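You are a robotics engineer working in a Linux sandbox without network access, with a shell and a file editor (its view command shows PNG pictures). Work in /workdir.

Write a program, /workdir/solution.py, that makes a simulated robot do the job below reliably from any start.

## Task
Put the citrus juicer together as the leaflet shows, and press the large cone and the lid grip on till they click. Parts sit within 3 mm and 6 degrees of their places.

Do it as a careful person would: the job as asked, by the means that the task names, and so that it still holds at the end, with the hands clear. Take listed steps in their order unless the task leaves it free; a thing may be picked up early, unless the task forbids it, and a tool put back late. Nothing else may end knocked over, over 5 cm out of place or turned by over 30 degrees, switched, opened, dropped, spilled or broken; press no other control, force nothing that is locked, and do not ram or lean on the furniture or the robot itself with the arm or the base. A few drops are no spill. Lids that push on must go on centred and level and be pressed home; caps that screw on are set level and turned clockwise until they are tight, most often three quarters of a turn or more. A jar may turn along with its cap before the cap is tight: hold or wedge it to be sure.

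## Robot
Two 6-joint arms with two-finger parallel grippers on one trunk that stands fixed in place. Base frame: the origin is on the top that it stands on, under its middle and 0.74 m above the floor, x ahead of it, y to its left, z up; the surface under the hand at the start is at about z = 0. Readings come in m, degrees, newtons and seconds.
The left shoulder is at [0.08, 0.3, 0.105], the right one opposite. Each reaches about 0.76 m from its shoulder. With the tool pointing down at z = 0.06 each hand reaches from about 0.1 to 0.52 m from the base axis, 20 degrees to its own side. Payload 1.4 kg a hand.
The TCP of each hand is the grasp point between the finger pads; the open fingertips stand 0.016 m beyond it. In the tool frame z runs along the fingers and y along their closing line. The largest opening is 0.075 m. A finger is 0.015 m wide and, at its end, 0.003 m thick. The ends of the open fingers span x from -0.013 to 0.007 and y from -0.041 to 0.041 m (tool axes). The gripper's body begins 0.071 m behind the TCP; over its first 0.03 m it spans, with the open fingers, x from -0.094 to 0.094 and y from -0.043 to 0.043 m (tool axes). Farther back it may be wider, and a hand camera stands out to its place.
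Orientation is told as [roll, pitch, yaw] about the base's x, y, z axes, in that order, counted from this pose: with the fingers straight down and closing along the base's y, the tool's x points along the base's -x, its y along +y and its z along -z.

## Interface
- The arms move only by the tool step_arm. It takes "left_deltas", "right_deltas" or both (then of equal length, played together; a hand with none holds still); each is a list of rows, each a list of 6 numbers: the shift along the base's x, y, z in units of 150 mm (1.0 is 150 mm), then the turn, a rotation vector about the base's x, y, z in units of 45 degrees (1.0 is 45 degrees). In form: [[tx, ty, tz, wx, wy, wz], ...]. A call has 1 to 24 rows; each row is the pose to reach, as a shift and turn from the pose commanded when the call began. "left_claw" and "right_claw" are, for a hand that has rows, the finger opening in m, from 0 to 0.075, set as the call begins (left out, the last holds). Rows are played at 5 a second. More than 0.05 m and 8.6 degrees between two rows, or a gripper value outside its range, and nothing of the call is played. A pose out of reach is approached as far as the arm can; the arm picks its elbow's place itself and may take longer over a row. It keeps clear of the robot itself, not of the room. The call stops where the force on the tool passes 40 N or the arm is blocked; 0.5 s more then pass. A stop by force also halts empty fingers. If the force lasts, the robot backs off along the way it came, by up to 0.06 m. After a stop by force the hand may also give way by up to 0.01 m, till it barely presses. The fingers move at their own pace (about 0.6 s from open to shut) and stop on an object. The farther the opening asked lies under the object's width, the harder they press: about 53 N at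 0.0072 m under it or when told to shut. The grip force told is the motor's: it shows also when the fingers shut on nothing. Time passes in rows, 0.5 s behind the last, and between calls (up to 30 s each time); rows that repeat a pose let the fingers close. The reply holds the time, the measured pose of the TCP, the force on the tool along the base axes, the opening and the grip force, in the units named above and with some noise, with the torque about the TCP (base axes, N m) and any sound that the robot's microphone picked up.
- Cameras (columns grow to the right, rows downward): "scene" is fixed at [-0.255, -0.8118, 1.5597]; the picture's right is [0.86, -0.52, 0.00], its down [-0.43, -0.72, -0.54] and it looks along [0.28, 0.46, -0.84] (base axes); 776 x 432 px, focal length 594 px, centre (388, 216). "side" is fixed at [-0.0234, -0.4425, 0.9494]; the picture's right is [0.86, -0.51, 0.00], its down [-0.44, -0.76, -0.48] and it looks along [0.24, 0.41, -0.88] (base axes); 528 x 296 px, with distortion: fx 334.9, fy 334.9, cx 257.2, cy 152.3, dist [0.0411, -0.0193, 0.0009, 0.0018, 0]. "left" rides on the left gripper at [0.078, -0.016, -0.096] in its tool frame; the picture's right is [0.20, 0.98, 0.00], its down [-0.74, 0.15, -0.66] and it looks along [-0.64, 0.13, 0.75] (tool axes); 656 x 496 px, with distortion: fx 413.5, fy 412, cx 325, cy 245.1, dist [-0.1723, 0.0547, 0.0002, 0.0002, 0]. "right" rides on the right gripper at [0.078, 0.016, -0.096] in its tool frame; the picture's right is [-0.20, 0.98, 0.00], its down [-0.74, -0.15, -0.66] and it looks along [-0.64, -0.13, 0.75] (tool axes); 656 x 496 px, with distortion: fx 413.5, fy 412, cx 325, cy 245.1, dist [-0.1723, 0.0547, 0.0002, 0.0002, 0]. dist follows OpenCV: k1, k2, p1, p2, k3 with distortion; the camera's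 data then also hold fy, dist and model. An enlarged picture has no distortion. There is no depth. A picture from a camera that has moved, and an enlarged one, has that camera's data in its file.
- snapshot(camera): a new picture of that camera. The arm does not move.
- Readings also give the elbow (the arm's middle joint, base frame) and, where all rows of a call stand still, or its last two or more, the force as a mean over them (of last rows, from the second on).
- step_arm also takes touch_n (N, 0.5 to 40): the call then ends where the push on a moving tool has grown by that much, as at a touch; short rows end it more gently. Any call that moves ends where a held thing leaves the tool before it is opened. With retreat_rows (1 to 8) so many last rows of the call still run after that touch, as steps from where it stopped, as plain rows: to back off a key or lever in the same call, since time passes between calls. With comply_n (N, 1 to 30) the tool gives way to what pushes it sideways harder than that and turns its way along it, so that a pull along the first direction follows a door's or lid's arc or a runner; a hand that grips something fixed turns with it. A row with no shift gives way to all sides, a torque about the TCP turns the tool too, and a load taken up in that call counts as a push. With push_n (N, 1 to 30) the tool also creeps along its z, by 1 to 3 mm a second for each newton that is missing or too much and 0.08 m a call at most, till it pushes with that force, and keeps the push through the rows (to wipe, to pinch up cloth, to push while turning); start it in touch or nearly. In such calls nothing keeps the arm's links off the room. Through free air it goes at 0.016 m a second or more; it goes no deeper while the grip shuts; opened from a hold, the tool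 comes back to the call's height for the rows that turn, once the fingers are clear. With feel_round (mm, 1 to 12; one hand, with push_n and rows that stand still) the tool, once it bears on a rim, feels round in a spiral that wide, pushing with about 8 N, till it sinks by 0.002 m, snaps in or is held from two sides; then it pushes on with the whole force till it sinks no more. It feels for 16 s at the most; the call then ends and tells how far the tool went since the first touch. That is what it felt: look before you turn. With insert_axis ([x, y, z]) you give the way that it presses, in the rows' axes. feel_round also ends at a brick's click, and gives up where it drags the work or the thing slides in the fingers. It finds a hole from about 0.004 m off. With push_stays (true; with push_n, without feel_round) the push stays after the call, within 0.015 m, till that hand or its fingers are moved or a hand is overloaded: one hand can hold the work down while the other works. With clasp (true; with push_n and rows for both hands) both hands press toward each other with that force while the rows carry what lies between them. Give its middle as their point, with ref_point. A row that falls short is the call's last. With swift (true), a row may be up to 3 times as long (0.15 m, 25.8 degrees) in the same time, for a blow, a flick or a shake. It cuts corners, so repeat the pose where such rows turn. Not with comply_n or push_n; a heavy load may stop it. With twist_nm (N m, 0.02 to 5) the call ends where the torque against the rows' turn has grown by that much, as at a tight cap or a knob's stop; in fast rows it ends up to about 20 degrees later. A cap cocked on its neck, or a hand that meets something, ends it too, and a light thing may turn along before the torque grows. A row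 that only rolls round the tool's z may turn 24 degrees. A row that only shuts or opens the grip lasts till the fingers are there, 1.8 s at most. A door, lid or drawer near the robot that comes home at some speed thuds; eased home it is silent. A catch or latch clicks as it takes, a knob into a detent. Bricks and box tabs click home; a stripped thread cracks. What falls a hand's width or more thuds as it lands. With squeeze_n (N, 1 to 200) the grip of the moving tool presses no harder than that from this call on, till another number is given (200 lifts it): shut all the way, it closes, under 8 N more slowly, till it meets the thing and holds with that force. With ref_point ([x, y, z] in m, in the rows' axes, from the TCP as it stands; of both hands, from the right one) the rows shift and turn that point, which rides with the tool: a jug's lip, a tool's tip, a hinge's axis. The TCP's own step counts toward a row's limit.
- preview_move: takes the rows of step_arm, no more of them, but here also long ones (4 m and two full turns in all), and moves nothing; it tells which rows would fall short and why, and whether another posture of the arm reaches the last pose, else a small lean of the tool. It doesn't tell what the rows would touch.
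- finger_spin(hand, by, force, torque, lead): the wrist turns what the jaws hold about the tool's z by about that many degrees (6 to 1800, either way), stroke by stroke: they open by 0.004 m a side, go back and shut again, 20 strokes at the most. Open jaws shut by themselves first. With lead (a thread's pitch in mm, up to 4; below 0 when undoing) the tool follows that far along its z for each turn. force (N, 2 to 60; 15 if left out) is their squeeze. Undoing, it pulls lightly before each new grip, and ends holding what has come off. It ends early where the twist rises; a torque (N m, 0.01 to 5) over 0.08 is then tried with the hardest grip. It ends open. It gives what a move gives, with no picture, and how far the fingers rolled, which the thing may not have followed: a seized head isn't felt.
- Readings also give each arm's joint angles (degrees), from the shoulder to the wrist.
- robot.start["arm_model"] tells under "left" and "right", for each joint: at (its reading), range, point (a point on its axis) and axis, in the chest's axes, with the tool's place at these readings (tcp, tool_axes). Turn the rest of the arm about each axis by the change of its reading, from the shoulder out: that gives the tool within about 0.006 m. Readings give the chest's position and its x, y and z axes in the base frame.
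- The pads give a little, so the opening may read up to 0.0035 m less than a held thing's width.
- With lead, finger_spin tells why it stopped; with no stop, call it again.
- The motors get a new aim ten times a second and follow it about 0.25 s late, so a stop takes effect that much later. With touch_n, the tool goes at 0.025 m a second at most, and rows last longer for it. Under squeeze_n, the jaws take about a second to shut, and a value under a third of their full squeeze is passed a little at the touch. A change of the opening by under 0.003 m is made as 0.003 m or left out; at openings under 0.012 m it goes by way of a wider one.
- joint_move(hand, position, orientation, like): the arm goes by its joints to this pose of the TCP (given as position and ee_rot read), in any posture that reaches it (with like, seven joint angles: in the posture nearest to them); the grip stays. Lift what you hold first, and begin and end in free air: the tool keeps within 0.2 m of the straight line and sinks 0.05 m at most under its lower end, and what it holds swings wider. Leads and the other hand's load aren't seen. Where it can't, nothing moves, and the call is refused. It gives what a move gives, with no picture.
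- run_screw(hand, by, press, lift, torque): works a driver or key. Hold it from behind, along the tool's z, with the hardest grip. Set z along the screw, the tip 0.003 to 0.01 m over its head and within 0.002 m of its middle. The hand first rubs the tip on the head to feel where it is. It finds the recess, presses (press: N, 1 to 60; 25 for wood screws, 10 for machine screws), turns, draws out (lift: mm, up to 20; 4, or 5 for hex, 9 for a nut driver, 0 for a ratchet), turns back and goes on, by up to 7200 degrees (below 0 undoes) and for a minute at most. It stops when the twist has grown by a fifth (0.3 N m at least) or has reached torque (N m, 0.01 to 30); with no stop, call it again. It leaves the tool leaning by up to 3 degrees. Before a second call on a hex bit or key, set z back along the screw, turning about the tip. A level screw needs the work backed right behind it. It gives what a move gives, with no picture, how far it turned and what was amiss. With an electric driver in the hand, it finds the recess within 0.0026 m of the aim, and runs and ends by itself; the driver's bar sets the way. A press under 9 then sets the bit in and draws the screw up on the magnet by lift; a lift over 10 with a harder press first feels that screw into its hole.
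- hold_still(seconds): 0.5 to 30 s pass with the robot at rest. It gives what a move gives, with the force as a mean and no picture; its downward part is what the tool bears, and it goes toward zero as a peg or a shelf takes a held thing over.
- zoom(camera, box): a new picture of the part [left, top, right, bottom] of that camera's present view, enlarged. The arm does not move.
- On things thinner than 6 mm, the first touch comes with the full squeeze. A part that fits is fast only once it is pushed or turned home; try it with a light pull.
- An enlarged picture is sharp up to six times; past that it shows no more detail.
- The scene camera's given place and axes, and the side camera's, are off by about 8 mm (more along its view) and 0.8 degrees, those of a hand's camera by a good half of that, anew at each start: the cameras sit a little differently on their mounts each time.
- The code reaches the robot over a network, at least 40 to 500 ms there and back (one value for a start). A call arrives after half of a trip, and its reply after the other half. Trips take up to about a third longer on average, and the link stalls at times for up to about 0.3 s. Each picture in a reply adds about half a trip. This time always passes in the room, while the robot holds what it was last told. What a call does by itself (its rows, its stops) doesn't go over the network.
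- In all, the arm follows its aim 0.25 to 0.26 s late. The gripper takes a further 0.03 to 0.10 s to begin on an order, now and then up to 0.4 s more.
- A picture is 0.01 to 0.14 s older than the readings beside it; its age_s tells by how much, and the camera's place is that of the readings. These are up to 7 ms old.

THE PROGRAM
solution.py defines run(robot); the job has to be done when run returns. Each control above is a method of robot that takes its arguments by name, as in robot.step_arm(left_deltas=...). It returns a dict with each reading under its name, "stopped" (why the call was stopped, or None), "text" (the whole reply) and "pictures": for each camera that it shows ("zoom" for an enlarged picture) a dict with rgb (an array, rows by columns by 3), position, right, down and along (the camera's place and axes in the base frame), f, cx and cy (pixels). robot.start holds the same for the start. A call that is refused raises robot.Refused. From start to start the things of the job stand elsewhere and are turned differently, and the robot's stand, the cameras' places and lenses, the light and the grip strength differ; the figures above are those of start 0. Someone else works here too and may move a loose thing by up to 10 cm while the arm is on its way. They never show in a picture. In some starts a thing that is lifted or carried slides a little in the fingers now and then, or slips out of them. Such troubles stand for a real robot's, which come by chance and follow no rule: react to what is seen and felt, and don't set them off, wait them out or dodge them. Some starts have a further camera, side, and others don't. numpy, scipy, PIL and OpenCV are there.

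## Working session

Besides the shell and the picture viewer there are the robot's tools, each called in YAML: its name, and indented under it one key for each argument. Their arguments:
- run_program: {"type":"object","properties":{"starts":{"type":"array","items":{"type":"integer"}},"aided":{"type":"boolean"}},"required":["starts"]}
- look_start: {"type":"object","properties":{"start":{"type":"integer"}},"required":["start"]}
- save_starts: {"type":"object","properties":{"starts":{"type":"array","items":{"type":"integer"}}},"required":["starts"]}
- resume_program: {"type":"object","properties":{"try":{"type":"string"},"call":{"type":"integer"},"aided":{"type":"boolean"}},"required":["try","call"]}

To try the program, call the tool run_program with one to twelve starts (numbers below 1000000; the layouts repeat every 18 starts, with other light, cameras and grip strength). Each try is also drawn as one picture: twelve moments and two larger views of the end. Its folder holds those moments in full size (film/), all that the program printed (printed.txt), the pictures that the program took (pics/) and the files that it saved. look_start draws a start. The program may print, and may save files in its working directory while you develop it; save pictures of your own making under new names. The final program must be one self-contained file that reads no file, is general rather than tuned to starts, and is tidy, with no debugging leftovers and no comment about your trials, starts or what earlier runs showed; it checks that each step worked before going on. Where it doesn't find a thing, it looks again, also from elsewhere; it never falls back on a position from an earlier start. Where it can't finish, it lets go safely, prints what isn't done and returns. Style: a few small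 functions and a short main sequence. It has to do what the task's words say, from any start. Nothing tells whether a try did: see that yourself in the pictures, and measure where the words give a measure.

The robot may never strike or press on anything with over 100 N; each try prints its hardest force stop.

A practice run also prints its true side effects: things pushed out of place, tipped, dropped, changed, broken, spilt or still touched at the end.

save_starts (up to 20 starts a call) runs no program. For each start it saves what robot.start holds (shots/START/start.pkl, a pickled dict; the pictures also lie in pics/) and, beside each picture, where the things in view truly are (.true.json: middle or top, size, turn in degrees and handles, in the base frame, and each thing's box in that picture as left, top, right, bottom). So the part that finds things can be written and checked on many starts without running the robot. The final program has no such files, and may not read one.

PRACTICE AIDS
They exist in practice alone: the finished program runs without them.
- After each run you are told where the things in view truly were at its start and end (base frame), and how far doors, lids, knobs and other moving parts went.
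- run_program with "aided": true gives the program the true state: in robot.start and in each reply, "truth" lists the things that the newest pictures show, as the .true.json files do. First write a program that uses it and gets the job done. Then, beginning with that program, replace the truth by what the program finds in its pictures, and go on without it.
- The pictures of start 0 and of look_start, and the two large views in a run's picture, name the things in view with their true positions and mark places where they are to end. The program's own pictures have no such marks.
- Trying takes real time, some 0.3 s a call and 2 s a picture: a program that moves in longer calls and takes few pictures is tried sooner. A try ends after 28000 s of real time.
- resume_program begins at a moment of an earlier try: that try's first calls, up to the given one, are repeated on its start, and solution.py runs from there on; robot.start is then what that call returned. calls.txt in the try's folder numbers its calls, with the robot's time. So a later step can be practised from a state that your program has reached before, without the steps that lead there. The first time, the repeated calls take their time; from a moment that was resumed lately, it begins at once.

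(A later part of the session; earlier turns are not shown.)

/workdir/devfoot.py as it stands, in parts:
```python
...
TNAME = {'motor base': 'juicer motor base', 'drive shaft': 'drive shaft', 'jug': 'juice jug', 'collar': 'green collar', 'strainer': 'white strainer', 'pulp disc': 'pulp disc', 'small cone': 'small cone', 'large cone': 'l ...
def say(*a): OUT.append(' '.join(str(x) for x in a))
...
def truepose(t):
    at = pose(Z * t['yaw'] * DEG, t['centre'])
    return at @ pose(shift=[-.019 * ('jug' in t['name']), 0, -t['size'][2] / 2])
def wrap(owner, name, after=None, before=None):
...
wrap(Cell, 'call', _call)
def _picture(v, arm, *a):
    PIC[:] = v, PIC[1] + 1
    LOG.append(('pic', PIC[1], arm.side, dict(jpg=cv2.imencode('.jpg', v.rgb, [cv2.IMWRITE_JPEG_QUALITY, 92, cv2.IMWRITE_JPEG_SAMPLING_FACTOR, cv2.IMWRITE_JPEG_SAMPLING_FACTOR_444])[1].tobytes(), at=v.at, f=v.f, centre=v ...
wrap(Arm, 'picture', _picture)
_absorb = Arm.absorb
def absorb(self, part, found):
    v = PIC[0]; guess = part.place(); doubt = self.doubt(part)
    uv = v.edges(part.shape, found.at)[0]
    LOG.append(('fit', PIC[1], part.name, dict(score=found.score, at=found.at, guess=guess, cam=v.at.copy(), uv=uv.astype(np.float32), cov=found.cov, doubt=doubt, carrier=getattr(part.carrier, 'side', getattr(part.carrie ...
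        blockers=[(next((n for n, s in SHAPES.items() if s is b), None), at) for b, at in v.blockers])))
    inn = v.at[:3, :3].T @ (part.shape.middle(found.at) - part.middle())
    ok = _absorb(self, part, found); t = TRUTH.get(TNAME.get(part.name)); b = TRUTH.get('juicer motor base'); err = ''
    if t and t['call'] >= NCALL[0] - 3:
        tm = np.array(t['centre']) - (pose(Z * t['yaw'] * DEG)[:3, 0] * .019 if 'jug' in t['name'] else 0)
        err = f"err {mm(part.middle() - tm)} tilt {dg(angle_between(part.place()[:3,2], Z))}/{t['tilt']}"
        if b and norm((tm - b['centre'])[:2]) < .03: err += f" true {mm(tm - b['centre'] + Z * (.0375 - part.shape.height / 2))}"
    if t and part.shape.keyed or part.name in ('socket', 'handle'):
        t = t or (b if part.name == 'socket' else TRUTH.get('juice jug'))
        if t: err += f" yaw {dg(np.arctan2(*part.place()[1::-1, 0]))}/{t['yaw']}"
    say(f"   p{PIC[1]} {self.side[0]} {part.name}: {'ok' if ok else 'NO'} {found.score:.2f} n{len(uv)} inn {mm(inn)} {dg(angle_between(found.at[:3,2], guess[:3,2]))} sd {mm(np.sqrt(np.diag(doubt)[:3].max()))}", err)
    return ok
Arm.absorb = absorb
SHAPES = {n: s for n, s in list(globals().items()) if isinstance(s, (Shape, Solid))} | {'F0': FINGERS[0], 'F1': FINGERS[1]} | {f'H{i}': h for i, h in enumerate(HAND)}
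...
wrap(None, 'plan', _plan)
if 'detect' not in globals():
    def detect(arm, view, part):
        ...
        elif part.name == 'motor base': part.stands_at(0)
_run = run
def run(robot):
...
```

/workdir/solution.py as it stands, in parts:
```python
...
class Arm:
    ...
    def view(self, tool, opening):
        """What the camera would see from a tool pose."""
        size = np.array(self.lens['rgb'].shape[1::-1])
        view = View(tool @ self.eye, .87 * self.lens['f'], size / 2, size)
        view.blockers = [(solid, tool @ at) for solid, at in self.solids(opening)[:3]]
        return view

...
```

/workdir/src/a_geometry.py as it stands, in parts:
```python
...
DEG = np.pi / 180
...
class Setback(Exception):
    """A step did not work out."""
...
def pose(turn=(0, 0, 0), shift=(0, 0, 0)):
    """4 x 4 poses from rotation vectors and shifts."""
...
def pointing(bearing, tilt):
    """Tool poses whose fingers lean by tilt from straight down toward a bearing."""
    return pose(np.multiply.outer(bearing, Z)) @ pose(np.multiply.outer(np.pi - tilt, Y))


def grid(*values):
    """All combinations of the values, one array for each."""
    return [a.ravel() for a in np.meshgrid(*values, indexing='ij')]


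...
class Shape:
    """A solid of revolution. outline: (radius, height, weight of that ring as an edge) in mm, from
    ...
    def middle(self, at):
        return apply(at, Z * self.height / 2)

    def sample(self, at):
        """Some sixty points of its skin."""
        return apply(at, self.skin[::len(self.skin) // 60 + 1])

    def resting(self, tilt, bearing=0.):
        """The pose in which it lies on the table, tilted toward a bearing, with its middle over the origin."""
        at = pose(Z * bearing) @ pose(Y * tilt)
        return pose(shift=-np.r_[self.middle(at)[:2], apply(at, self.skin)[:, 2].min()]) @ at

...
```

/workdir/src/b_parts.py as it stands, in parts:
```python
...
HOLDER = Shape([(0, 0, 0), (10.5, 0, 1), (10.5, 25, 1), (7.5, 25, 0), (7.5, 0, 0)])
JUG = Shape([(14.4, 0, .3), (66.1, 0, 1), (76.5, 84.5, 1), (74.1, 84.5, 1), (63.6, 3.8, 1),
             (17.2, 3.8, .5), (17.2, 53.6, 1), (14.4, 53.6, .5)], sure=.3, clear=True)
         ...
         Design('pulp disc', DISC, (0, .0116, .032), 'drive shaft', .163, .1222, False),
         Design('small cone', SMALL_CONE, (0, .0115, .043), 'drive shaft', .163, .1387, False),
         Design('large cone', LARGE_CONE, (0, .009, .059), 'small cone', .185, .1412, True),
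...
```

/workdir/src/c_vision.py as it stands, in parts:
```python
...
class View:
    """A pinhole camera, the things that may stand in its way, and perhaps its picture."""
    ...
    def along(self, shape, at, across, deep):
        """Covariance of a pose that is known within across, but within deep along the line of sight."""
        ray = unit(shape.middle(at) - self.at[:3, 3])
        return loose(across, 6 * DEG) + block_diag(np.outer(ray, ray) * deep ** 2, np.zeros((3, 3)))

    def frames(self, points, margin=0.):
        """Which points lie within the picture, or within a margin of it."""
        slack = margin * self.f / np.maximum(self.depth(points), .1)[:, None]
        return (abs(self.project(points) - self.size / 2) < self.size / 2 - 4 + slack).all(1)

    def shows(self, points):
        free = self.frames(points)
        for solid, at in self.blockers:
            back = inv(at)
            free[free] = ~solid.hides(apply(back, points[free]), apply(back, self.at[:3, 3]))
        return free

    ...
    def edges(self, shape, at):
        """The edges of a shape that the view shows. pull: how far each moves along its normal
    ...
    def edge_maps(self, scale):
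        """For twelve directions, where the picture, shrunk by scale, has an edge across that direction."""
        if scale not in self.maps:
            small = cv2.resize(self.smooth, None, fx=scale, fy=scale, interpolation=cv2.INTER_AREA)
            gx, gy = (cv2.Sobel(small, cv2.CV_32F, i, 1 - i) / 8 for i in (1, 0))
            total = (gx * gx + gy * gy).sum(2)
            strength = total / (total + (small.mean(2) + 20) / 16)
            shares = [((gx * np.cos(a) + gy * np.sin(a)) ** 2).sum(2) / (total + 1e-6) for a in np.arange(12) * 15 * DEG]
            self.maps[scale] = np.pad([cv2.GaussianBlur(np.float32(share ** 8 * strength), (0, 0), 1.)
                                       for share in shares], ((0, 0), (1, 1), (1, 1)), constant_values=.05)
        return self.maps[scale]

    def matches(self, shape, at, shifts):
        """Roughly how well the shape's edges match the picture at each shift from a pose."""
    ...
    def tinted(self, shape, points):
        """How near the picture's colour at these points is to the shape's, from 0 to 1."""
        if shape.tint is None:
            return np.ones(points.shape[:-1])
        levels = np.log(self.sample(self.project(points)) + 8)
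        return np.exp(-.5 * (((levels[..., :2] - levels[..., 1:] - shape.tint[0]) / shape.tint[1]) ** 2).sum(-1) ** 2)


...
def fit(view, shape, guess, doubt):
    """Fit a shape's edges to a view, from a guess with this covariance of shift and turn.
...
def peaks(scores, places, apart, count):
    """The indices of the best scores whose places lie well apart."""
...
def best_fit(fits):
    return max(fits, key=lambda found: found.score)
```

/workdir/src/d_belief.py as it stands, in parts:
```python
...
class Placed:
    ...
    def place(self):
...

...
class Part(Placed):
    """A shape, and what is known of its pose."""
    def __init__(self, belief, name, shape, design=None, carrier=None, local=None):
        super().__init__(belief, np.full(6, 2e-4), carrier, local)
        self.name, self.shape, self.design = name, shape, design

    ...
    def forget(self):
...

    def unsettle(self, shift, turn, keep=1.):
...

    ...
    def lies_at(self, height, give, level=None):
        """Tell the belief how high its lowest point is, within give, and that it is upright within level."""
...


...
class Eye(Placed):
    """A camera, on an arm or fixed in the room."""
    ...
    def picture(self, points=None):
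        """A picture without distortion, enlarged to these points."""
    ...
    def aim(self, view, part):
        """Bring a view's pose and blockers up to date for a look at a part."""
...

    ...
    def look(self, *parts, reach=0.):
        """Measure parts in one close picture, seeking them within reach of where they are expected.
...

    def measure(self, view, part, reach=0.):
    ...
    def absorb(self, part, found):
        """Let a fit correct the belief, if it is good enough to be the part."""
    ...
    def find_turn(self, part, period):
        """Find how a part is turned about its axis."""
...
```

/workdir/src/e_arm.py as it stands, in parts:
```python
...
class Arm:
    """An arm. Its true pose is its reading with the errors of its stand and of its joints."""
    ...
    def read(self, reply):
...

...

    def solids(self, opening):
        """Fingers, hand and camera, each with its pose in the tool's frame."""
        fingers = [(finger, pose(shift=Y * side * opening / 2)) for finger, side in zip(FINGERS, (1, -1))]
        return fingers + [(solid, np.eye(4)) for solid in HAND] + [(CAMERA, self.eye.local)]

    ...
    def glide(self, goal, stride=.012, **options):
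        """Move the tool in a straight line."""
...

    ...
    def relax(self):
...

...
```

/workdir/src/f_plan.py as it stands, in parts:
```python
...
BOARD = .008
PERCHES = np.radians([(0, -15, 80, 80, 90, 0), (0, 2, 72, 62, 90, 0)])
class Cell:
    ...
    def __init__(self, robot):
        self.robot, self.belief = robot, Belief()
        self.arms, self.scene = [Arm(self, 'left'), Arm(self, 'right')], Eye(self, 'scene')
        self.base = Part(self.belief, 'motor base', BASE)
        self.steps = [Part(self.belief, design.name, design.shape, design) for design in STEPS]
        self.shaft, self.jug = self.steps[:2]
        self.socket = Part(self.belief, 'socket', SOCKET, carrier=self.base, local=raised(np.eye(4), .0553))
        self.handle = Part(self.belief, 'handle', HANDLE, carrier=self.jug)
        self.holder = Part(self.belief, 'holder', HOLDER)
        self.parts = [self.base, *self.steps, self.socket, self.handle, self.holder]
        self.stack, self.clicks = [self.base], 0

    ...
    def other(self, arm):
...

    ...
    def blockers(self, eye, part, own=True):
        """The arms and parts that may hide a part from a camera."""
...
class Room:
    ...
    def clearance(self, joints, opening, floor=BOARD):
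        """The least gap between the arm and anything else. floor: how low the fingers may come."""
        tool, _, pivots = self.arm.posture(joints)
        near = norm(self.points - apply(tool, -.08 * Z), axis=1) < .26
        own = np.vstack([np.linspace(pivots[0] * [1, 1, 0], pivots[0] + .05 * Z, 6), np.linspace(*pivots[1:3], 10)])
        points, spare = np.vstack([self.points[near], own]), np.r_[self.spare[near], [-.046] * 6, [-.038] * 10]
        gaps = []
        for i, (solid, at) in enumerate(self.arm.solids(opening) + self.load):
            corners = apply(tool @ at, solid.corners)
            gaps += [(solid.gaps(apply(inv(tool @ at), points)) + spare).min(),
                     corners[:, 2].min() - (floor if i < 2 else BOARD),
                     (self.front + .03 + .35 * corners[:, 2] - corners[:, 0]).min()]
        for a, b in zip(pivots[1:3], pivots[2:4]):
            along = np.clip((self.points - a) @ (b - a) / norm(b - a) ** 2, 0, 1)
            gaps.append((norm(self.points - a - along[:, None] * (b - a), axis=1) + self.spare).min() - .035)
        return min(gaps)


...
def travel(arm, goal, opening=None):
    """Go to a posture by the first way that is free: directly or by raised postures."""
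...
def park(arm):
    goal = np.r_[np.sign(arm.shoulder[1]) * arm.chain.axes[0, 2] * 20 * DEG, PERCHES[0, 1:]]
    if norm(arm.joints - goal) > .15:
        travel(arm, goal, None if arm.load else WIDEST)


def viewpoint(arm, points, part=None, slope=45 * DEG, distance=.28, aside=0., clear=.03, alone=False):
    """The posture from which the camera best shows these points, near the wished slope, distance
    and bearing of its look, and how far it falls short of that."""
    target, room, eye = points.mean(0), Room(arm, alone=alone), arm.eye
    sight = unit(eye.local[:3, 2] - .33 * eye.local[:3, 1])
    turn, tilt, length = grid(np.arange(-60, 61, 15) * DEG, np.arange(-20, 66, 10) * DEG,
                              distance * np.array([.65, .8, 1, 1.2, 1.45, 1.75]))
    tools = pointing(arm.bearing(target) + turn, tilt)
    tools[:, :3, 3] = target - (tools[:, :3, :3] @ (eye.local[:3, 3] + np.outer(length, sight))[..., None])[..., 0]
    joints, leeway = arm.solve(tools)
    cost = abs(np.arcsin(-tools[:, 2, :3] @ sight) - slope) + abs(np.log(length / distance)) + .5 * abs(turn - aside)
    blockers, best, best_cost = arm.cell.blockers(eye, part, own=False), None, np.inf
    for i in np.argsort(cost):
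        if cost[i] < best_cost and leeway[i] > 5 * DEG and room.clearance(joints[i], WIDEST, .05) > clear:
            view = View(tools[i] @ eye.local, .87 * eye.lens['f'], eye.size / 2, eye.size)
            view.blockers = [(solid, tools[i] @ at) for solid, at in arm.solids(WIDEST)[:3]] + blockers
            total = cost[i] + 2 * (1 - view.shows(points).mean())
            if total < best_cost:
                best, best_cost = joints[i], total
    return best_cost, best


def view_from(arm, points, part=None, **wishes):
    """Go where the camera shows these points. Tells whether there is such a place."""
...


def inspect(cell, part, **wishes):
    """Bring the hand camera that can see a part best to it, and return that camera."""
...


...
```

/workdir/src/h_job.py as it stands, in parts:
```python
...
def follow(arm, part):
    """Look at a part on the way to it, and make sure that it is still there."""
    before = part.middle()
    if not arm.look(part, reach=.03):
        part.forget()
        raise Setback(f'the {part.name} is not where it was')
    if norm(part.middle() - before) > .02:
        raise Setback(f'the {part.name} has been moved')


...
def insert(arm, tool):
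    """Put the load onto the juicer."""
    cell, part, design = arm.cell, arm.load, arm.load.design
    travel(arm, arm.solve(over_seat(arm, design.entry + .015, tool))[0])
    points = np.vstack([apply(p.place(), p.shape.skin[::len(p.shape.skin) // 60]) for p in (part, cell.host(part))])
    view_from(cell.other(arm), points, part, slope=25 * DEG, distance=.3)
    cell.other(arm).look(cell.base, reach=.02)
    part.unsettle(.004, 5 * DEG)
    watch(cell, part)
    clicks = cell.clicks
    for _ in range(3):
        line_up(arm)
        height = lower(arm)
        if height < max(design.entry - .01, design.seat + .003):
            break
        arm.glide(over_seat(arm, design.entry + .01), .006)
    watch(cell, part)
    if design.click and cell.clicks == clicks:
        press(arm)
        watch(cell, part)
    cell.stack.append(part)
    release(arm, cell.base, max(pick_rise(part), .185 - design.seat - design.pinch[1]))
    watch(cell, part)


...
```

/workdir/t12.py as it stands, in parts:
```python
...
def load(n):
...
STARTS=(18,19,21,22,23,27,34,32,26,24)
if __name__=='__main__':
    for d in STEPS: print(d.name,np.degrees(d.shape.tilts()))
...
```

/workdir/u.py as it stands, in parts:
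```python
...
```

```bash
cd /workdir; cat > t13.py <<'E'
exec(open('t12.py').read().split("if __name__")[0])
A,SG=float(sys.argv[1]),float(sys.argv[2])
def edge_maps(self, scale):
    if scale not in self.maps:
        small = cv2.resize(self.smooth, None, fx=scale, fy=scale, interpolation=cv2.INTER_AREA)
        gx, gy = (cv2.Sobel(small, cv2.CV_32F, i, 1 - i) / 8 for i in (1, 0))
        total = (gx * gx + gy * gy).sum(2)
        strength = total / (total + (small.mean(2) + 20) / 16)
        shares = [np.float32((((gx * np.cos(a) + gy * np.sin(a)) ** 2).sum(2) / (total + 1e-6))**8*strength) for a in np.arange(12) * 15 * DEG]
        self.maps[scale] = np.pad([cv2.GaussianBlur(s, (0, 0), 1.)-A*cv2.GaussianBlur(s, (0, 0), SG) for s in shares], ((0, 0), (1, 1), (1, 1)))
    return self.maps[scale]
View.edge_maps=edge_maps
def sight(cell,view,part):
    shape, found = part.shape, []
    for centre in TABLE[view.frames(TABLE + Z * shape.height / 2, .05)]:
        places = centre + TILE
        if shape.tint:
            weight = view.tinted(shape, places[:, None] + Z * min(shape.radius, shape.height / 2)+.6*shape.radius*np.array([X,Y,-X,-Y,0*X])).mean(1)
            places = places[weight > .4]
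        if len(places) and view.shows(shape.sample(pose(shift=places.mean(0)))).mean()>.4:
            scores = view.matches(shape, pose(shift=places.mean(0)), places - places.mean(0))
            found += [(scores[i], places[i]) for i in peaks(scores, places, .012, 2)]
    return sorted(found,key=lambda s:-s[0])
res={}
for n in STARTS:
    cell,views,T=load(n); t0=time.time()
    for part in [cell.base,*cell.steps]:
        t=T[TNAME[part.name]]; tm=part.shape.middle(truepose(t))
        if t['tilt']>5: continue
        for v in views:
            cell.scene.aim(v,part); vis=v.shows(part.shape.sample(truepose(t))).mean()
            S=sight(cell,v,part); d=np.array([norm(p[:2]-tm[:2]) for s,p in S])
            tr=[k for k in range(len(S)) if d[k]<.065]; fa=[k for k in range(len(S)) if d[k]>.065]
            if vis>.8: res.setdefault((part.name,1),[]).append((S[tr[0]][0],tr[0]) if tr else (0,99))
            if fa: res.setdefault((part.name,0),[]).append((S[fa[0]][0],n,*S[fa[0]][1][:2]))
for d in TNAME:
    g=np.array(res[d,1]); print(d,'true',np.sort(g[:,0])[[0,1,len(g)//2]],'rank',np.sort(g[:,1])[-3:],'false',*[np.array(r) for r in sorted(res.get((d,0),[]),reverse=True)[:2]])
E
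(python t13.py 0 4 > /tmp/1.txt &  python t13.py 1 3 > /tmp/2.txt; wait); cat /tmp/1.txt; echo; cat /tmp/2.txt
```

```text
motor base true [0.57 0.61 0.67] rank [0. 0. 0.] false [ 0.56 22.    0.31 -0.35] [ 0.56 21.    0.21 -0.41]
drive shaft true [0.43 0.44 0.46] rank [2. 2. 3.] false [ 0.85 32.    0.56 -0.53] [ 0.7  24.    0.45 -0.57]
jug true [0.29 0.33 0.4 ] rank [1. 1. 1.] false [ 0.55 22.    0.29 -0.37] [ 0.51 22.    0.28 -0.37]
collar true [0.59 0.6  0.67] rank [0. 0. 0.] false
strainer true [0.63 0.69 0.69] rank [0. 0.] false [ 0.58 34.    0.38  0.1 ] [ 0.52 26.    0.35 -0.08]
pulp disc true [0.51 0.54 0.58] rank [0. 0. 0.] false [ 0.27 32.    0.24  0.08] [ 0.25 32.    0.24  0.08]
small cone true [0.5  0.51 0.61] rank [0. 0. 0.] false [ 0.39 23.    0.5   0.18] [ 0.37 19.    0.47  0.12]
large cone true [0.65 0.66 0.72] rank [0. 0. 0.] false [ 0.3  34.    0.51 -0.28] [ 0.3  34.    0.51 -0.28]
lid true [0.38 0.45 0.49] rank [1. 1. 2.] false [ 0.55 22.    0.32 -0.34] [ 0.48 27.    0.31 -0.3 ]
lid grip true [0.51 0.69 0.72] rank [0. 0. 0.] false [ 0.47 21.    0.46  0.32] [ 0.46 21.    0.47  0.32]

motor base true [0.19 0.2  0.25] rank [0. 0. 0.] false [ 0.16 24.    0.41 -0.05] [ 0.16 21.    0.23  0.33]
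drive shaft true [0.08 0.1  0.13] rank [0. 0. 0.] false [ 0.19 32.    0.53 -0.45] [ 0.14 24.    0.45 -0.57]
jug true [0.1  0.12 0.15] rank [0. 0. 0.] false [ 0.14 22.    0.29 -0.37] [ 0.14 21.    0.37  0.15]
collar true [0.24 0.24 0.26] rank [0. 0. 0.] false
strainer true [0.17 0.18 0.18] rank [0. 0.] false [ 0.18 32.    0.25  0.57] [ 0.16 21.    0.23  0.34]
pulp disc true [0.24 0.24 0.27] rank [0. 0. 0.] false [ 0.06 26.    0.14  0.02] [ 0.06 34.    0.24 -0.05]
small cone true [0.13 0.15 0.2 ] rank [0. 0. 0.] false [ 0.12 19.    0.47  0.12] [ 0.11 23.    0.45  0.22]
large cone true [0.22 0.23 0.26] rank [0. 0. 0.] false [ 0.06 26.    0.39 -0.5 ] [ 0.06 26.    0.37 -0.49]
lid true [0.12 0.15 0.16] rank [0. 0. 0.] false [ 0.15 32.    0.26  0.56] [ 0.14 21.    0.25  0.32]
lid grip true [0.21 0.23 0.28] rank [0. 0. 0.] false [ 0.08 21.    0.47  0.32] [ 0.08 21.    0.47  0.31]
```

```bash
cd /workdir; python - <<'E'
s=open('src/c_vision.py').read()
old=s[s.index("            shares = [((gx"):s.index("        return self.maps[scale]")]
new='''            ways = [np.float32(((gx * np.cos(a) + gy * np.sin(a)) ** 2).sum(2) / (total + 1e-6)) ** 8 * strength
                    for a in np.arange(12) * 15 * DEG]
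            self.maps[scale] = np.pad([cv2.GaussianBlur(way, (0, 0), 1) - cv2.GaussianBlur(way, (0, 0), 3)
                                       for way in ways], ((0, 0), (1, 1), (1, 1)))
'''
s=s.replace(old,new).replace('where the picture, shrunk by scale, has an edge across that direction."""','where an edge across that direction stands out in the picture, shrunk by scale."""')
open('src/c_vision.py','w').write(s)
s=open('src/b_parts.py').read()
s=s.replace("JUG = Shape(","RACKED_SHAFT = Shape([(0, 0, 0), (10.5, 0, .5), (10.5, 25, .5), (6.6, 25, 0), (6.6, 105, 0), (4, 108, .5), (0, 108, 0)])\nJUG = Shape(",1)
open('src/b_parts.py','w').write(s)
s=open('src/d_belief.py').read()
s=s.replace("self.name, self.shape, self.design = name, shape, design","self.name, self.shape, self.design, self.trust = name, shape, design, 0.")
open('src/d_belief.py','w').write(s)
s=open('src/f_plan.py').read()
s=s.replace("Part(self.belief, 'holder', HOLDER)","Part(self.belief, 'holder', RACKED_SHAFT)")
s=s.replace("corners[:, 2].min() - (floor if i < 2 else BOARD),","corners[:, 2].min() - (floor if i < 2 else max(floor, BOARD)),")
s=s.replace("""    blockers, best, best_cost = arm.cell.blockers(eye, part, own=False), None, np.inf
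""","""    blockers, best, best_cost = arm.cell.blockers(eye, part, own=False), None, np.inf
    floor = .05 if all(p.known for p in arm.cell.steps) else .1
""").replace("WIDEST, .05) > clear","WIDEST, floor) > clear")
open('src/f_plan.py','w').write(s)
E
cat > src/g_search.py <<'E'
# ---------------------------------------------------------------- finding the parts

TILE = np.column_stack(grid(np.arange(-.05, .05, .003), np.arange(-.05, .05, .003), [0]))
TABLE = np.column_stack(grid(np.arange(.1, .61, .1), np.arange(-.6, .71, .1), [BOARD / 2]))
LOOKOUT = np.radians([0, -20, 100, 84, 90, 0])


def rests(shape, fallen):
    """The poses in which a shape may be lying."""
    tilts = [0, 15 * DEG] + shape.tilts() if fallen else [0]
    return [shape.resting(tilt, bearing) for tilt in tilts
            for bearing in np.arange(0, 360 if .1 < tilt < 3 else 1, 20) * DEG]


def sightings(view, shape, fallen):
    """The poses on the table at which a shape best matches a view."""
    probes = shape.middle(np.eye(4)) + .6 * shape.radius * np.array([X, Y, -X, -Y, 0 * X])
    found = []
    for centre in TABLE[view.frames(TABLE + probes[-1], .05)]:
        places = centre + TILE
        places = places[view.tinted(shape, places[:, None] + probes).mean(1) > .4]
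        if len(places) and view.shows(shape.sample(pose(shift=places.mean(0)))).mean() > .4:
            for rest in rests(shape, fallen):
                scores = view.matches(shape, pose(shift=places.mean(0)) @ rest, places - places.mean(0))
                found += [(scores[i], pose(shift=places[i]) @ rest) for i in peaks(scores, places, .012, 2)]
    return [at for _, at in sorted(found, key=lambda sighting: -sighting[0])[:8 if fallen else 4]]


def rivals(cell, part, at):
    """The parts that are thought to be where this part would be."""
    return [p for p in [cell.base, *cell.steps, cell.holder] if p.known and p is not part and p.carrier is None
            and norm(p.middle() - part.shape.middle(at)) < .6 * (p.shape.radius + part.shape.radius)]


def detect(eye, views, part, fallen):
    """Seek a part on the table, and take the best fit that has its colour and no better explanation."""
    cell, shape, fits = eye.cell, part.shape, []
    for view in views:
        eye.aim(view, part)
        for guess in sightings(view, shape, fallen or bool(shape.tint)):
            found = fit(view, shape, guess, view.along(shape, guess, .006, .025))
            skin, middle = shape.sample(found.at), shape.middle(found.at)
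            if (found.score > shape.sure + .08 and view.shows(skin).mean() > .6
                    and view.tinted(shape, (middle + .8 * (skin - middle))[None]).mean() > .5
                    and all(p.trust < found.score for p in rivals(cell, part, found.at))):
                fits.append(found)
    if fits:
        found = best_fit(fits)
        for rival in rivals(cell, part, found.at):
            rival.forget()
        part.local, part.trust = found.at, found.score
        part.unsettle(.1, .3, keep=0)
        eye.absorb(part, found)
        part.lies_at(*(0, .0005, .2 * DEG) if part is cell.base else (BOARD / 2, .004))


def scan(eye, wanted=(), fallen=False):
    """Look over the table. Measure the parts that are known, and seek the wanted ones that are not."""
    cell = eye.cell
    strips = [np.column_stack(grid([.1, .58], [y - .2, y + .2], [0, .05])) for y in (-.38, -.1, .18, .46)]
    views = [eye.picture(points) for points in ([None] if eye.carrier else strips)]
    for view, part in itertools.product(views, [cell.base, *cell.steps, cell.holder]):
        if part.known and part.carrier is None and part.shape is not HOLDER:
            eye.aim(view, part)
            if view.shows(part.sample()).mean() > .8:
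                eye.measure(view, part)
    for part in sorted(wanted, key=lambda p: -p.shape.sure):
        if not part.known:
            detect(eye, views, part, fallen)


def seek(cell, wanted):
    """Look for parts from one place after another till they are found."""
    for fallen, heading, arm in itertools.product((False, True), (-20, 30, 0, -55), cell.arms):
        if not all(part.known for part in wanted):
            scan(cell.scene, wanted, fallen)
        if all(part.known for part in wanted):
            return
        park(cell.other(arm))
        travel(arm, arm.turned(LOOKOUT, heading * DEG))
        scan(arm.eye, wanted, fallen)
    for part in wanted:
        if not part.known:
            raise Setback(f'the {part.name} is nowhere to be seen')


def survey(cell):
    """Raise the hands, find all parts, and learn on the way how the arms and cameras are off."""
    for arm in cell.arms:
        arm.glide(pose(shift=arm.place()[:3, 3] * [1, 1, 0] + .2 * Z) @ pointing(0, 22 * DEG), .02)
        arm.eye.look(arm.fingers)
    for arm in cell.arms:
        park(arm)
        arm.eye.look(arm.fingers)
    wanted = [cell.base, cell.holder, *cell.steps[1:]]
    scan(cell.scene, wanted)
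    seek(cell, [cell.base])
    for arm in cell.arms[::-1]:
        park(cell.other(arm))
        for aside in (-30 * DEG, 30 * DEG):
            view_from(arm, cell.base.sample(), cell.base, slope=45 * DEG + aside / 3, aside=aside)
            arm.eye.look(cell.base)
            scan(arm.eye, wanted)
        arm.eye.find_turn(cell.socket, 60 * DEG)
    seek(cell, wanted)
    cell.shaft.local, cell.holder.shape = cell.holder.place(), HOLDER
    cell.shaft.unsettle(.005, 3 * DEG)
    cell.handle.local = np.eye(4)
    for part, keyed, period in ((cell.jug, cell.handle, 360), (cell.shaft, cell.shaft, 60)):
        eye = inspect(cell, part)
        eye.look(part)
        eye.find_turn(keyed, period * DEG)


E
python - <<'E'
s=open('/workdir/src/e_arm.py').read()
s=s.replace('''    def solids(self, opening):''','''    def turned(self, joints, outward):
        """A posture, turned by an angle from straight ahead toward the arm's own side."""
        return np.r_[np.sign(self.shoulder[1]) * self.chain.axes[0, 2] * outward, joints[1:]]

    def solids(self, opening):''')
open('/workdir/src/e_arm.py','w').write(s)
s=open('/workdir/src/f_plan.py').read()
s=s.replace("goal = np.r_[np.sign(arm.shoulder[1]) * arm.chain.axes[0, 2] * 20 * DEG, PERCHES[0, 1:]]","goal = arm.turned(PERCHES[0], 20 * DEG)")
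open('/workdir/src/f_plan.py','w').write(s)
s=open('/workdir/src/h_job.py').read()
s=s.replace("arm.look(","arm.eye.look(").replace("cell.other(arm).look(","cell.other(arm).eye.look(")
s=s.replace("    cell.stack.append(part)\n","    cell.stack.append(part)\n    arm.relax()\n")
open('/workdir/src/h_job.py','w').write(s)
s=open('/workdir/src/b_parts.py').read()
s=s.replace("SMALL_CONE, (0, .0115, .043)","SMALL_CONE, (0, .014, .042)")
open('/workdir/src/b_parts.py','w').write(s)
s=open('/workdir/devfoot.py').read()
s=s.replace("def _picture(v, arm, *a):\n    PIC[:] = v, PIC[1] + 1","def _picture(v, eye, *a):\n    PIC[1] += 1; v.n = PIC[1]; arm = eye.carrier or eye.cell.arms[0]")
s=s.replace("('pic', PIC[1], arm.side,","('pic', PIC[1], eye.name,").replace("joints=arm.joints,","joints=[a.joints for a in eye.cell.arms],")
s=s.replace("wrap(Arm, 'picture', _picture)","wrap(Eye, 'picture', _picture)\n_fit = fit\nclass Fit2(Fit): pass\ndef fit(view, *a):\n    f = Fit2(*_fit(view, *a)); f.view = view; f.blockers = view.blockers; return f")
s=s.replace("_absorb = Arm.absorb","_absorb = Eye.absorb").replace("Arm.absorb = absorb","Eye.absorb = absorb")
s=s.replace("v = PIC[0]; guess","v = found.view; guess").replace("v.edges(part.shape, found.at)[0]","v.edges(part.shape, found.at).uv").replace("('fit', PIC[1],","('fit', v.n,").replace("p{PIC[1]} {self.side[0]}","p{v.n} {self.name[0]}")
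s=s.replace("""        blockers=[(next((n for n, s in SHAPES.items() if s is b), None), at) for b, at in v.blockers])))""","""        blockers=[(next((n for n, s in SHAPES.items() if s is b), None), at) for b, at in found.blockers])))""")
s=s.replace("t = TRUTH.get(TNAME.get(part.name)); b =","t = TRUTH.get(TNAME.get(part.name.replace('holder', 'drive shaft'))); b =")
i=s.index("if 'detect' not in globals()"); j=s.index("_run = run")
s=s[:i]+"wrap(None, 'detect', lambda r, eye, views, part, fallen: say('   detect', eye.name, part.name, fallen, part.known and round(part.trust, 2)))\n"+s[j:]
open('/workdir/devfoot.py','w').write(s)
E
./mk.sh; python -c "import solution"
```

```text
(no output)
```

run_program:
  starts: [15,13]
  aided: true

```text
start 15: the program ran to its end; ended at 362 s after 195 calls; force stops 0; side effects: cj seal is still touched; picture: runs/015_start15/film.png
truly, at the start (base frame, m): juicer motor base middle [0.384, 0.007, 0.038], turned -21.0 degrees; drive shaft middle [0.253, 0.173, 0.062], turned -87.0 degrees; juice jug middle [0.224, 0.389, 0.051], turned 97.0 degrees; green collar middle [0.332, 0.198, 0.015], turned 7.0 degrees; white strainer middle [0.294, -0.362, 0.028], turned -89.0 degrees; pulp disc middle [0.461, 0.216, 0.017], turned -87.0 degrees; small cone middle [0.106, -0.137, 0.023], turned -118.0 degrees; juicer lid middle [0.439, -0.214, 0.045], turned -89.0 degrees; large cone middle [0.499, 0.42, 0.037], turned 111.0 degrees; lid grip middle [0.452, -0.348, 0.019], turned 39.0 degrees; blue drying board middle [0.37, -0.286, 0.004], turned -89.0 degrees; blue drying board middle [0.365, 0.3, 0.017], turned -87.0 degrees; red napkin middle [0.308, -0.572, 0.021], its own corners [[0.313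, -0.552, 0.001], [0.404, -0.596, 0.002], [0.371, -0.49, 0.001], [0.207, -0.534, 0.001]], 33% lying open; juicer leaflet middle [0.674, 0.064, 0.133], turned -89.0 degrees
truly, at the end (base frame, m): juicer motor base middle [0.384, 0.007, 0.038], turned -21.0 degrees; drive shaft middle [0.385, 0.007, 0.109], turned -141.0 degrees; juice jug middle [0.403, 0.007, 0.098], turned -2.0 degrees; green collar middle [0.331, 0.2, 0.041], turned 7.0 degrees; white strainer middle [0.294, -0.362, 0.028], turned -89.0 degrees; pulp disc middle [0.461, 0.216, 0.017], turned -87.0 degrees; small cone middle [0.106, -0.137, 0.023], turned -118.0 degrees; juicer lid middle [0.439, -0.214, 0.045], turned -89.0 degrees; large cone middle [0.499, 0.42, 0.037], turned 111.0 degrees; lid grip middle [0.452, -0.348, 0.019], turned 39.0 degrees; blue drying board middle [0.365, 0.3, 0.017], turned -87.0 degrees; blue drying board middle [0.37, -0.286, 0.004], turned -89.0 degrees; red napkin middle [0.308, -0.572, 0.021], its own corners [[0.313, -0.552, 0.001], [0.404, -0.596, 0.002], [0.371, -0.49, 0.001], [0.207, -0.534, 0.001]], 33% lying open; juicer leaflet middle [0.674, 0.064, 0.133], turned -89.0 degrees
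no way is free
!! SETBACK no way is free
Traceback (most recent call last):
  File "solution.py", line 1396, in run
    try: _run(robot)
         ~~~~^^^^^^^
  File "solution.py", line 1307, in run
    insert(arm, put)
    ~~~~~~^^^^^^^^^^
  File "solution.py", line 1338, in new
    r = old(*a, **k)
  File "solution.py", line 1273, in insert
    travel(arm, arm.solve(over_seat(arm, design.entry + .015, tool))[0])
    ~~~~~~^^^^^^^^^^^^^^^^^^^^^^^^^^^^^^^^^^^^^^^^^^^^^^^^^^^^^^^^^^^^^^
  File "solution.py", line 941, in travel
    raise Setback('no way is free')
<run_path>.Setback: no way is free

calls 195 t 361.4 cpu 90

start 13: the program ran to its end; ended at 422 s after 243 calls; force stops 0; side effects: cj seal is still touched; picture: runs/015_start13/film.png
truly, at the start (base frame, m): juicer motor base middle [0.43, 0.009, 0.038], turned -177.0 degrees; drive shaft middle [0.251, 0.165, 0.062], turned -90.0 degrees; juice jug middle [0.289, 0.381, 0.051], turned 33.0 degrees; green collar middle [0.296, 0.187, 0.015], turned -82.0 degrees; white strainer middle [0.284, -0.345, 0.028], turned -92.0 degrees; pulp disc middle [0.461, 0.193, 0.017], turned -90.0 degrees; small cone middle [0.121, -0.13, 0.023], turned -23.0 degrees; juicer lid middle [0.437, -0.205, 0.045], turned -92.0 degrees; large cone middle [0.51, 0.344, 0.037], turned 155.0 degrees; lid grip middle [0.449, -0.437, 0.019], turned -76.0 degrees; blue drying board middle [0.371, 0.284, 0.017], turned -90.0 degrees; blue drying board middle [0.364, -0.273, 0.004], turned -92.0 degrees; red napkin middle [0.308, -0.572, 0.021], its own corners [[0.313, -0.552, 0.001], [0.404, -0.596, 0.002], [0.371, -0.49, 0.001], [0.207, -0.534, 0.001]], 33% lying open; juicer leaflet middle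 [0.652, 0.045, 0.133], turned -90.0 degrees
truly, at the end (base frame, m): juicer motor base middle [0.43, 0.009, 0.038], turned -177.0 degrees; drive shaft middle [0.431, 0.009, 0.109], turned -117.0 degrees; juice jug middle [0.45, 0.007, 0.098], turned -6.0 degrees; green collar middle [0.295, 0.19, 0.042], turned -82.0 degrees; white strainer middle [0.284, -0.345, 0.028], turned -92.0 degrees; pulp disc middle [0.461, 0.193, 0.017], turned -90.0 degrees; small cone middle [0.121, -0.13, 0.023], turned -23.0 degrees; juicer lid middle [0.374, -0.191, 0.045], turned -91.0 degrees; large cone middle [0.51, 0.344, 0.037], turned 155.0 degrees; lid grip middle [0.449, -0.437, 0.019], turned -76.0 degrees; blue drying board middle [0.371, 0.284, 0.017], turned -90.0 degrees; blue drying board middle [0.364, -0.273, 0.004], turned -92.0 degrees; red napkin middle [0.308, -0.572, 0.021], its own corners [[0.313, -0.552, 0.001], [0.404, -0.596, 0.002], [0.371, -0.49, 0.001], [0.207, -0.534, 0.001]], 33% lying open; juicer leaflet middle [0.652, 0.045, 0.133], turned -90.0 degrees
no way is free
!! SETBACK no way is free
Traceback (most recent call last):
  File "solution.py", line 1396, in run
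    try: _run(robot)
         ~~~~^^^^^^^
  File "solution.py", line 1307, in run
    insert(arm, put)
    ~~~~~~^^^^^^^^^^
  File "solution.py", line 1338, in new
    r = old(*a, **k)
  File "solution.py", line 1273, in insert
    travel(arm, arm.solve(over_seat(arm, design.entry + .015, tool))[0])
    ~~~~~~^^^^^^^^^^^^^^^^^^^^^^^^^^^^^^^^^^^^^^^^^^^^^^^^^^^^^^^^^^^^^^
  File "solution.py", line 941, in travel
    raise Setback('no way is free')
<run_path>.Setback: no way is free

calls 243 t 421.9 cpu 135
```

```bash
cd /workdir; grep -v '^#' runs/015_start15/out.txt | cut -c1-150 | head -120
```

```text
== survey 
   p0 l fingers: ok 0.98 n196 inn [-6.1 -0.2  5.4] 0.1 sd 6.4 
   p1 r fingers: ok 0.98 n196 inn [-0.8  0.7 -6. ] 0.4 sd 6.4 
   p2 l fingers: ok 0.99 n196 inn [-0.  -0.1  0.2] 0.1 sd 0.9 
   p3 r fingers: ok 0.99 n196 inn [ 0. -0. -0.] 0.2 sd 0.8 
   detect scene motor base False False
   p4 s holder: ok 0.73 n80 inn [0. 0. 0.] 0.0 sd 103.7 err [ -4.9 -21.3  -6. ] tilt 1.7/0
   detect scene holder False 0.73
   p7 s collar: ok 0.92 n134 inn [0. 0. 0.] 0.0 sd 102.4 err [  1.2 -11.7 -17.1] tilt 179.3/0
   detect scene collar False 0.92
   p4 s strainer: ok 0.76 n312 inn [0. 0. 0.] 0.0 sd 101.8 err [ -2.2 -15.5  -0.3] tilt 1.1/0
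   detect scene strainer False 0.76
   p6 s pulp disc: ok 0.91 n123 inn [0. 0. 0.] 0.0 sd 102.2 err [ -3.4 -19.2 -13.2] tilt 178.9/0
   detect scene pulp disc False 0.91
   detect scene small cone False False
   p7 s large cone: ok 0.93 n137 inn [0. 0. 0.] 0.0 sd 102.8 err [  7.   -2.  -12.6] tilt 0.1/0
   detect scene large cone False 0.93
   p5 s lid grip: ok 0.92 n138 inn [0. 0. 0.] 0.0 sd 101.4 err [  8.1  -5.9 -11.6] tilt 22.2/0
   detect scene lid grip False 0.92
   detect scene lid False False
   p7 s jug: ok 0.57 n479 inn [0. 0. 0.] 0.0 sd 102.8 err [ -0.9 -19.4  11.1] tilt 1.3/0
   detect scene jug False 0.57
== seek  
   p8 s strainer: ok 0.77 n307 inn [-0.1 -0.2 -1.4] 0.2 sd 5.8 err [  4.5 -14.9  -2.2] tilt 0.8/0
   p8 s lid grip: ok 0.90 n135 inn [2.1 0.3 6.8] 4.7 sd 6.4 err [  9.7 -13.4  -1.6] tilt 24.7/0
   p9 s collar: ok 0.88 n137 inn [ 0.  -0.4  4.5] 0.5 sd 5.7 err [  8.  -11.9  -5. ] tilt 178.9/0
   p9 s lid grip: ok 0.91 n135 inn [1.  0.1 2.9] 3.0 sd 5.6 err [ 10.3 -13.2  -1.8] tilt 25.8/0
   p9 s holder: ok 0.68 n130 inn [ 0.3 -1.7  0.6] 2.5 sd 5.7 err [  5.8 -12.5  -3.4] tilt 1.4/0
   p10 s jug: ok 0.57 n479 inn [ 1.   0.6 -3.8] 0.8 sd 5.5 err [  0.9 -14.4  -1.2] tilt 1.2/0
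   p10 s collar: ok 0.90 n137 inn [ 0.  -0.3  3.9] 0.1 sd 4.8 err [  4.3 -10.   -5.3] tilt 179.0/0
   p10 s pulp disc: ok 0.91 n124 inn [ 0.3 -0.6  4.4] 0.1 sd 5.1 err [ -2.  -20.   -5.3] tilt 178.7/0
   p10 s large cone: ok 0.93 n132 inn [ 0.2 -1.5  6.4] 0.2 sd 5.5 err [ 4.9 -7.1 -4.9] tilt 0.4/0
   p10 s holder: ok 0.61 n129 inn [ 0.1 -0.2  0.3] 0.6 sd 4.9 err [ 2.4 -9.8 -3.3] tilt 1.6/0
   p11 s jug: ok 0.56 n479 inn [ 0.5  1.2 -8. ] 0.4 sd 4.4 err [  1.9 -17.2  -0.5] tilt 1.4/0
   p11 s collar: ok 0.92 n137 inn [ 0.  -0.3  3.4] 0.1 sd 4.2 err [  5.9 -12.   -5.5] tilt 178.9/0
   p11 s pulp disc: ok 0.88 n124 inn [ 0.3 -0.4  3.7] 0.0 sd 4.4 err [ -0.2 -22.3  -5.6] tilt 178.6/0
   p11 s large cone: ok 0.93 n137 inn [ 0.1 -1.   4.5] 0.2 sd 4.7 err [ 6.3 -9.9 -5.3] tilt 0.5/0
   detect scene motor base False False
   p12 l collar: ok 0.93 n135 inn [ 2.8 -5.8 -5.6] 2.0 sd 23.3 err [ 3.1 -6.9 -5.7] tilt 178.8/0
   p12 l pulp disc: ok 0.90 n121 inn [12.9 -8.9  6.3] 0.9 sd 6.2 err [  5.6 -14.1  -9.8] tilt 178.6/0
   p12 l large cone: ok 0.92 n150 inn [-4.1  7.6  7.5] 1.7 sd 5.5 err [ 6.2 -1.6 -3.2] tilt 0.9/0
   p12 l holder: ok 0.67 n128 inn [-1.3  6.4 -6.7] 1.0 sd 4.7 err [ 7.4 -8.2 -0.9] tilt 1.9/0
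   p12 l motor base: ok 0.73 n162 inn [0. 0. 0.] 0.0 sd 100.9 err [ 11.8 -14.4   0.4] tilt 2.8/0 true [0. 0. 0.]
   detect left motor base False 0.73
   p13 r motor base: ok 0.76 n206 inn [-23.3 -12.    3.6] 3.6 sd 17.5 err [10.3 -9.6  2.8] tilt 0.1/0 true [0. 0. 0.]
   p14 r motor base: ok 0.76 n214 inn [ 0.6 -0.4  1. ] 0.3 sd 1.7 err [ 7.1 -9.2  2.8] tilt 0.2/0 true [0. 0. 0.]
   p14 r pulp disc: ok 0.80 n122 inn [-4.1  2.7  8. ] 1.1 sd 5.8 err [  6.   -4.4 -14. ] tilt 179.3/0
   detect right small cone False False
   detect right lid False False
   p15 r motor base: ok 0.76 n199 inn [ 4.8 -1.4 -0.2] 1.8 sd 3.4 err [ 7.  -1.6  3.2] tilt 0.2/0 true [0. 0. 0.]
   p16 r motor base: ok 0.78 n214 inn [-0.2 -0.  -0. ] 0.4 sd 1.0 err [ 7.  -1.7  3.2] tilt 0.2/0 true [0. 0. 0.]
   p16 r pulp disc: ok 0.86 n122 inn [ 1.4 -0.4  0. ] 0.6 sd 1.7 err [  6.2  -0.7 -13.2] tilt 179.3/0
   p16 r large cone: ok 0.74 n150 inn [ 2.  -0.   0.1] 0.8 sd 2.6 err [ 7.6  1.6 -1.1] tilt 0.5/0
   p16 r holder: ok 0.73 n91 inn [0.  2.  0.2] 1.1 sd 1.8 err [ 6.6 -1.6 -0.1] tilt 1.3/0
   detect right small cone False False
   detect right lid False False
   p17 r socket: ok 0.43 n277 inn [ 0.   0.7 -2.9] 1.3 sd 0.7  yaw 37.2/-21.0
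   p18 l motor base: ok 0.67 n215 inn [-1.5  0.1 -3.9] 1.0 sd 4.0 err [ 5.2 -1.   3.2] tilt 0.2/0 true [0. 0. 0.]
   p19 l motor base: ok 0.78 n223 inn [ 0.   0.6 -1.4] 0.6 sd 1.1 err [ 5.1 -0.7  3.2] tilt 0.3/0 true [0. 0. 0.]
   p19 l lid grip: NO 0.39 n230 inn [-10.7  12.7  -4.4] 5.8 sd 3.9 err [11.3  1.5 -1.6] tilt 26.1/0
   detect left small cone False False
   detect left lid False False
   p20 l motor base: ok 0.71 n197 inn [ 0.5 -0.8 -1.6] 0.4 sd 2.9 err [ 5.  -0.3  3.2] tilt 0.3/0 true [0. 0. 0.]
   p21 l motor base: ok 0.77 n217 inn [-0.   0.4 -0.7] 0.3 sd 1.0 err [ 5.  -0.3  3.2] tilt 0.3/0 true [0. 0. 0.]
   p21 l pulp disc: ok 0.81 n120 inn [-0.4 -0.1  0.8] 0.2 sd 1.8 err [  5.8   0.  -12.9] tilt 179.4/0
   detect left small cone False False
   p21 l lid: ok 0.59 n352 inn [0. 0. 0.] 0.0 sd 100.7 err [ 6.5 -1.9  4.2] tilt 0.6/0
   detect left lid False 0.59
   p22 l socket: ok 0.43 n277 inn [-0.1  0.5 -3. ] 1.4 sd 0.7  yaw 39.7/-21.0
== seek  
   p23 s strainer: ok 0.76 n301 inn [-0.1 -0.2 -0.8] 0.1 sd 4.1 err [ 8.7 -1.1 -2.7] tilt 0.4/0
   p23 s lid grip: ok 0.93 n134 inn [0.6 0.  2.2] 1.5 sd 4.1 err [12.1  1.4 -2. ] tilt 26.6/0
   p24 s collar: ok 0.60 n137 inn [ 0.2 -0.4  0.6] 0.2 sd 2.3 err [ 7.1 -0.4 -0. ] tilt 179.2/0
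   p24 s lid grip: ok 0.94 n135 inn [-0.1  0.2  0.4] 0.9 sd 3.7 err [11.6  1.  -1.6] tilt 26.8/0
   p25 s collar: ok 0.61 n137 inn [ 0.2 -0.4  0.6] 0.3 sd 2.2 err [ 7.1 -0.6  0. ] tilt 179.3/0
   p26 s collar: ok 0.61 n137 inn [ 0.3 -0.3  0.7] 0.3 sd 2.1 err [ 7.4 -1.  -0. ] tilt 179.3/0
   detect scene small cone False False
   p27 l collar: ok 0.92 n135 inn [1.1 0.2 1.2] 0.3 sd 2.7 err [ 7.5 -0.9 -0.1] tilt 179.3/0
   p27 l pulp disc: ok 0.90 n121 inn [ 0.6 -0.1 -0.5] 0.2 sd 1.1 err [  6.6  -1.2 -13. ] tilt 179.4/0
   p27 l large cone: ok 0.90 n150 inn [ 0.6 -0.2  1.9] 0.4 sd 1.6 err [ 7.9  1.7 -0.1] tilt 0.3/0
   p27 l holder: ok 0.65 n128 inn [-0.1  0.5 -0.4] 0.1 sd 1.1 err [ 6.6 -1.4  1.4] tilt 0.9/0
   detect left small cone False False
   p28 s strainer: ok 0.75 n300 inn [-0.3 -0.2 -0.8] 0.1 sd 3.7 err [ 8.5 -1.8 -2.5] tilt 0.5/0
   p28 s lid grip: ok 0.92 n135 inn [0.4 0.1 1.2] 0.6 sd 3.3 err [11.7  0.5 -1.8] tilt 27.0/0
   p29 s collar: ok 0.85 n137 inn [ 0.3 -0.2  0.8] 0.1 sd 2.0 err [ 7.  -1.2 -0.1] tilt 179.2/0
   p29 s lid grip: ok 0.95 n135 inn [-0.1  0.1  0.2] 0.5 sd 3.1 err [11.3  0.1 -1.6] tilt 27.1/0
   p29 s holder: ok 0.64 n130 inn [-0.3  0.4  0.2] 0.0 sd 2.0 err [ 6.5 -1.2  1.3] tilt 0.9/0
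   p30 s jug: ok 0.56 n391 inn [ 0.7  0.4 -2.5] 0.8 sd 3.4 err [ 5.3 -1.6  1.1] tilt 1.1/0
   p30 s collar: ok 0.89 n137 inn [ 0.3 -0.2  0.9] 0.1 sd 1.9 err [ 6.9 -1.1 -0.1] tilt 179.2/0
   p30 s pulp disc: ok 0.91 n124 inn [ 0.2 -0.2 -0.4] 0.0 sd 1.8 err [  6.4  -1.  -13.1] tilt 179.4/0
   p30 s holder: ok 0.65 n130 inn [-0.2  0.3  0.1] 0.2 sd 1.9 err [ 6.3 -1.   1.3] tilt 1.0/0
   p31 s jug: ok 0.57 n391 inn [ 0.6  0.5 -2.4] 0.8 sd 3.2 err [ 5.3 -1.4  1.3] tilt 1.0/0
   p31 s collar: ok 0.89 n137 inn [ 0.3 -0.2  0.8] 0.1 sd 1.8 err [ 6.9 -0.7 -0. ] tilt 179.2/0
   p31 s pulp disc: ok 0.89 n124 inn [ 0.1 -0.  -0.3] 0.0 sd 1.7 err [  6.5  -0.9 -13.1] tilt 179.4/0
   p31 s large cone: ok 0.85 n153 inn [-0.1 -0.1  1.3] 0.1 sd 1.7 err [ 7.5  1.9 -0. ] tilt 0.3/0
   detect scene small cone False False
   p32 r pulp disc: ok 0.86 n119 inn [-2.5 -9.4  0.6] 0.6 sd 4.5 err [  6.4  -0.7 -13. ] tilt 179.5/0
   p32 r lid: ok 0.51 n477 inn [ 4.3 -2.2  2.5] 0.6 sd 2.8 err [ 6.9 -0.   3.9] tilt 0.3/0
   p32 r lid grip: ok 0.51 n182 inn [0.2 0.7 3.2] 0.9 sd 3.0 err [13.4  1.9 -2. ] tilt 26.9/0
   detect right small cone False False
   p33 s strainer: ok 0.76 n315 inn [-0.2 -0.2 -0.9] 0.0 sd 3.3 err [10.1 -0.9 -2.4] tilt 0.5/0
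   p33 s lid: ok 0.54 n465 inn [1.7 0.6 2.7] 0.8 sd 2.0 err [ 7.9 -0.7  3.1] tilt 0.3/0
   p33 s lid grip: ok 0.84 n135 inn [0.3 0.2 0.6] 0.4 sd 2.2 err [12.9  1.8 -1.4] tilt 26.9/0
   p34 s collar: ok 0.84 n137 inn [ 0.3 -0.1  0.5] 0.2 sd 1.4 err [ 7.7 -0.1  0.4] tilt 179.2/0
   p34 s lid: ok 0.56 n465 inn [0.8 0.2 3.1] 0.5 sd 1.8 err [ 8.1 -0.9  3.1] tilt 0.4/0
   p34 s lid grip: ok 0.96 n135 inn [0.  0.3 0.3] 0.4 sd 2.1 err [12.8  1.4 -1.3] tilt 27.0/0
   p34 s holder: ok 0.70 n130 inn [-0.1  0.3  0.1] 0.1 sd 1.4 err [ 7.1 -0.7  1.7] tilt 1.0/0
   p35 s jug: ok 0.55 n479 inn [ 0.4  0.2 -1.6] 0.3 sd 2.9 err [ 6.1 -1.   1.3] tilt 1.0/0
   p35 s collar: ok 0.86 n137 inn [ 0.2 -0.2  0.5] 0.1 sd 1.3 err [ 7.8 -0.2  0.4] tilt 179.2/0
   p35 s holder: ok 0.63 n130 inn [-0.2  0.2  0.1] 0.1 sd 1.4 err [ 7.2 -0.6  1.7] tilt 1.0/0
   p36 s jug: ok 0.56 n479 inn [-0.2  0.3 -0.6] 1.3 sd 2.8 err [ 6.2 -1.   1.3] tilt 0.8/0
   p36 s collar: ok 0.89 n137 inn [ 0.2 -0.1  0.5] 0.1 sd 1.3 err [ 7.9 -0.3  0.4] tilt 179.2/0
   p36 s large cone: ok 0.90 n153 inn [-0.  -0.   0.8] 0.1 sd 1.4 err [8.1 1.9 0.6] tilt 0.3/0
   detect scene small cone False False
   detect left small cone False False
   p38 s strainer: ok 0.76 n299 inn [-0.2 -0.1 -0.6] 0.0 sd 3.0 err [ 9.7 -1.  -2.2] tilt 0.5/0
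   p38 s lid grip: ok 0.88 n135 inn [0.5 0.2 0.8] 0.4 sd 2.0 err [12.8  1.3 -1.3] tilt 27.0/0
   p39 s collar: ok 0.87 n137 inn [ 0.3 -0.3  0.3] 0.1 sd 1.3 err [ 8.  -0.4  0.4] tilt 179.2/0
   p39 s lid grip: ok 0.92 n135 inn [0.  0.3 0.4] 0.3 sd 1.9 err [12.7  1.  -1.3] tilt 27.1/0
   p39 s holder: ok 0.68 n130 inn [-0.1  0.3  0.1] 0.0 sd 1.3 err [ 7.3 -0.9  1.6] tilt 1.0/0
```

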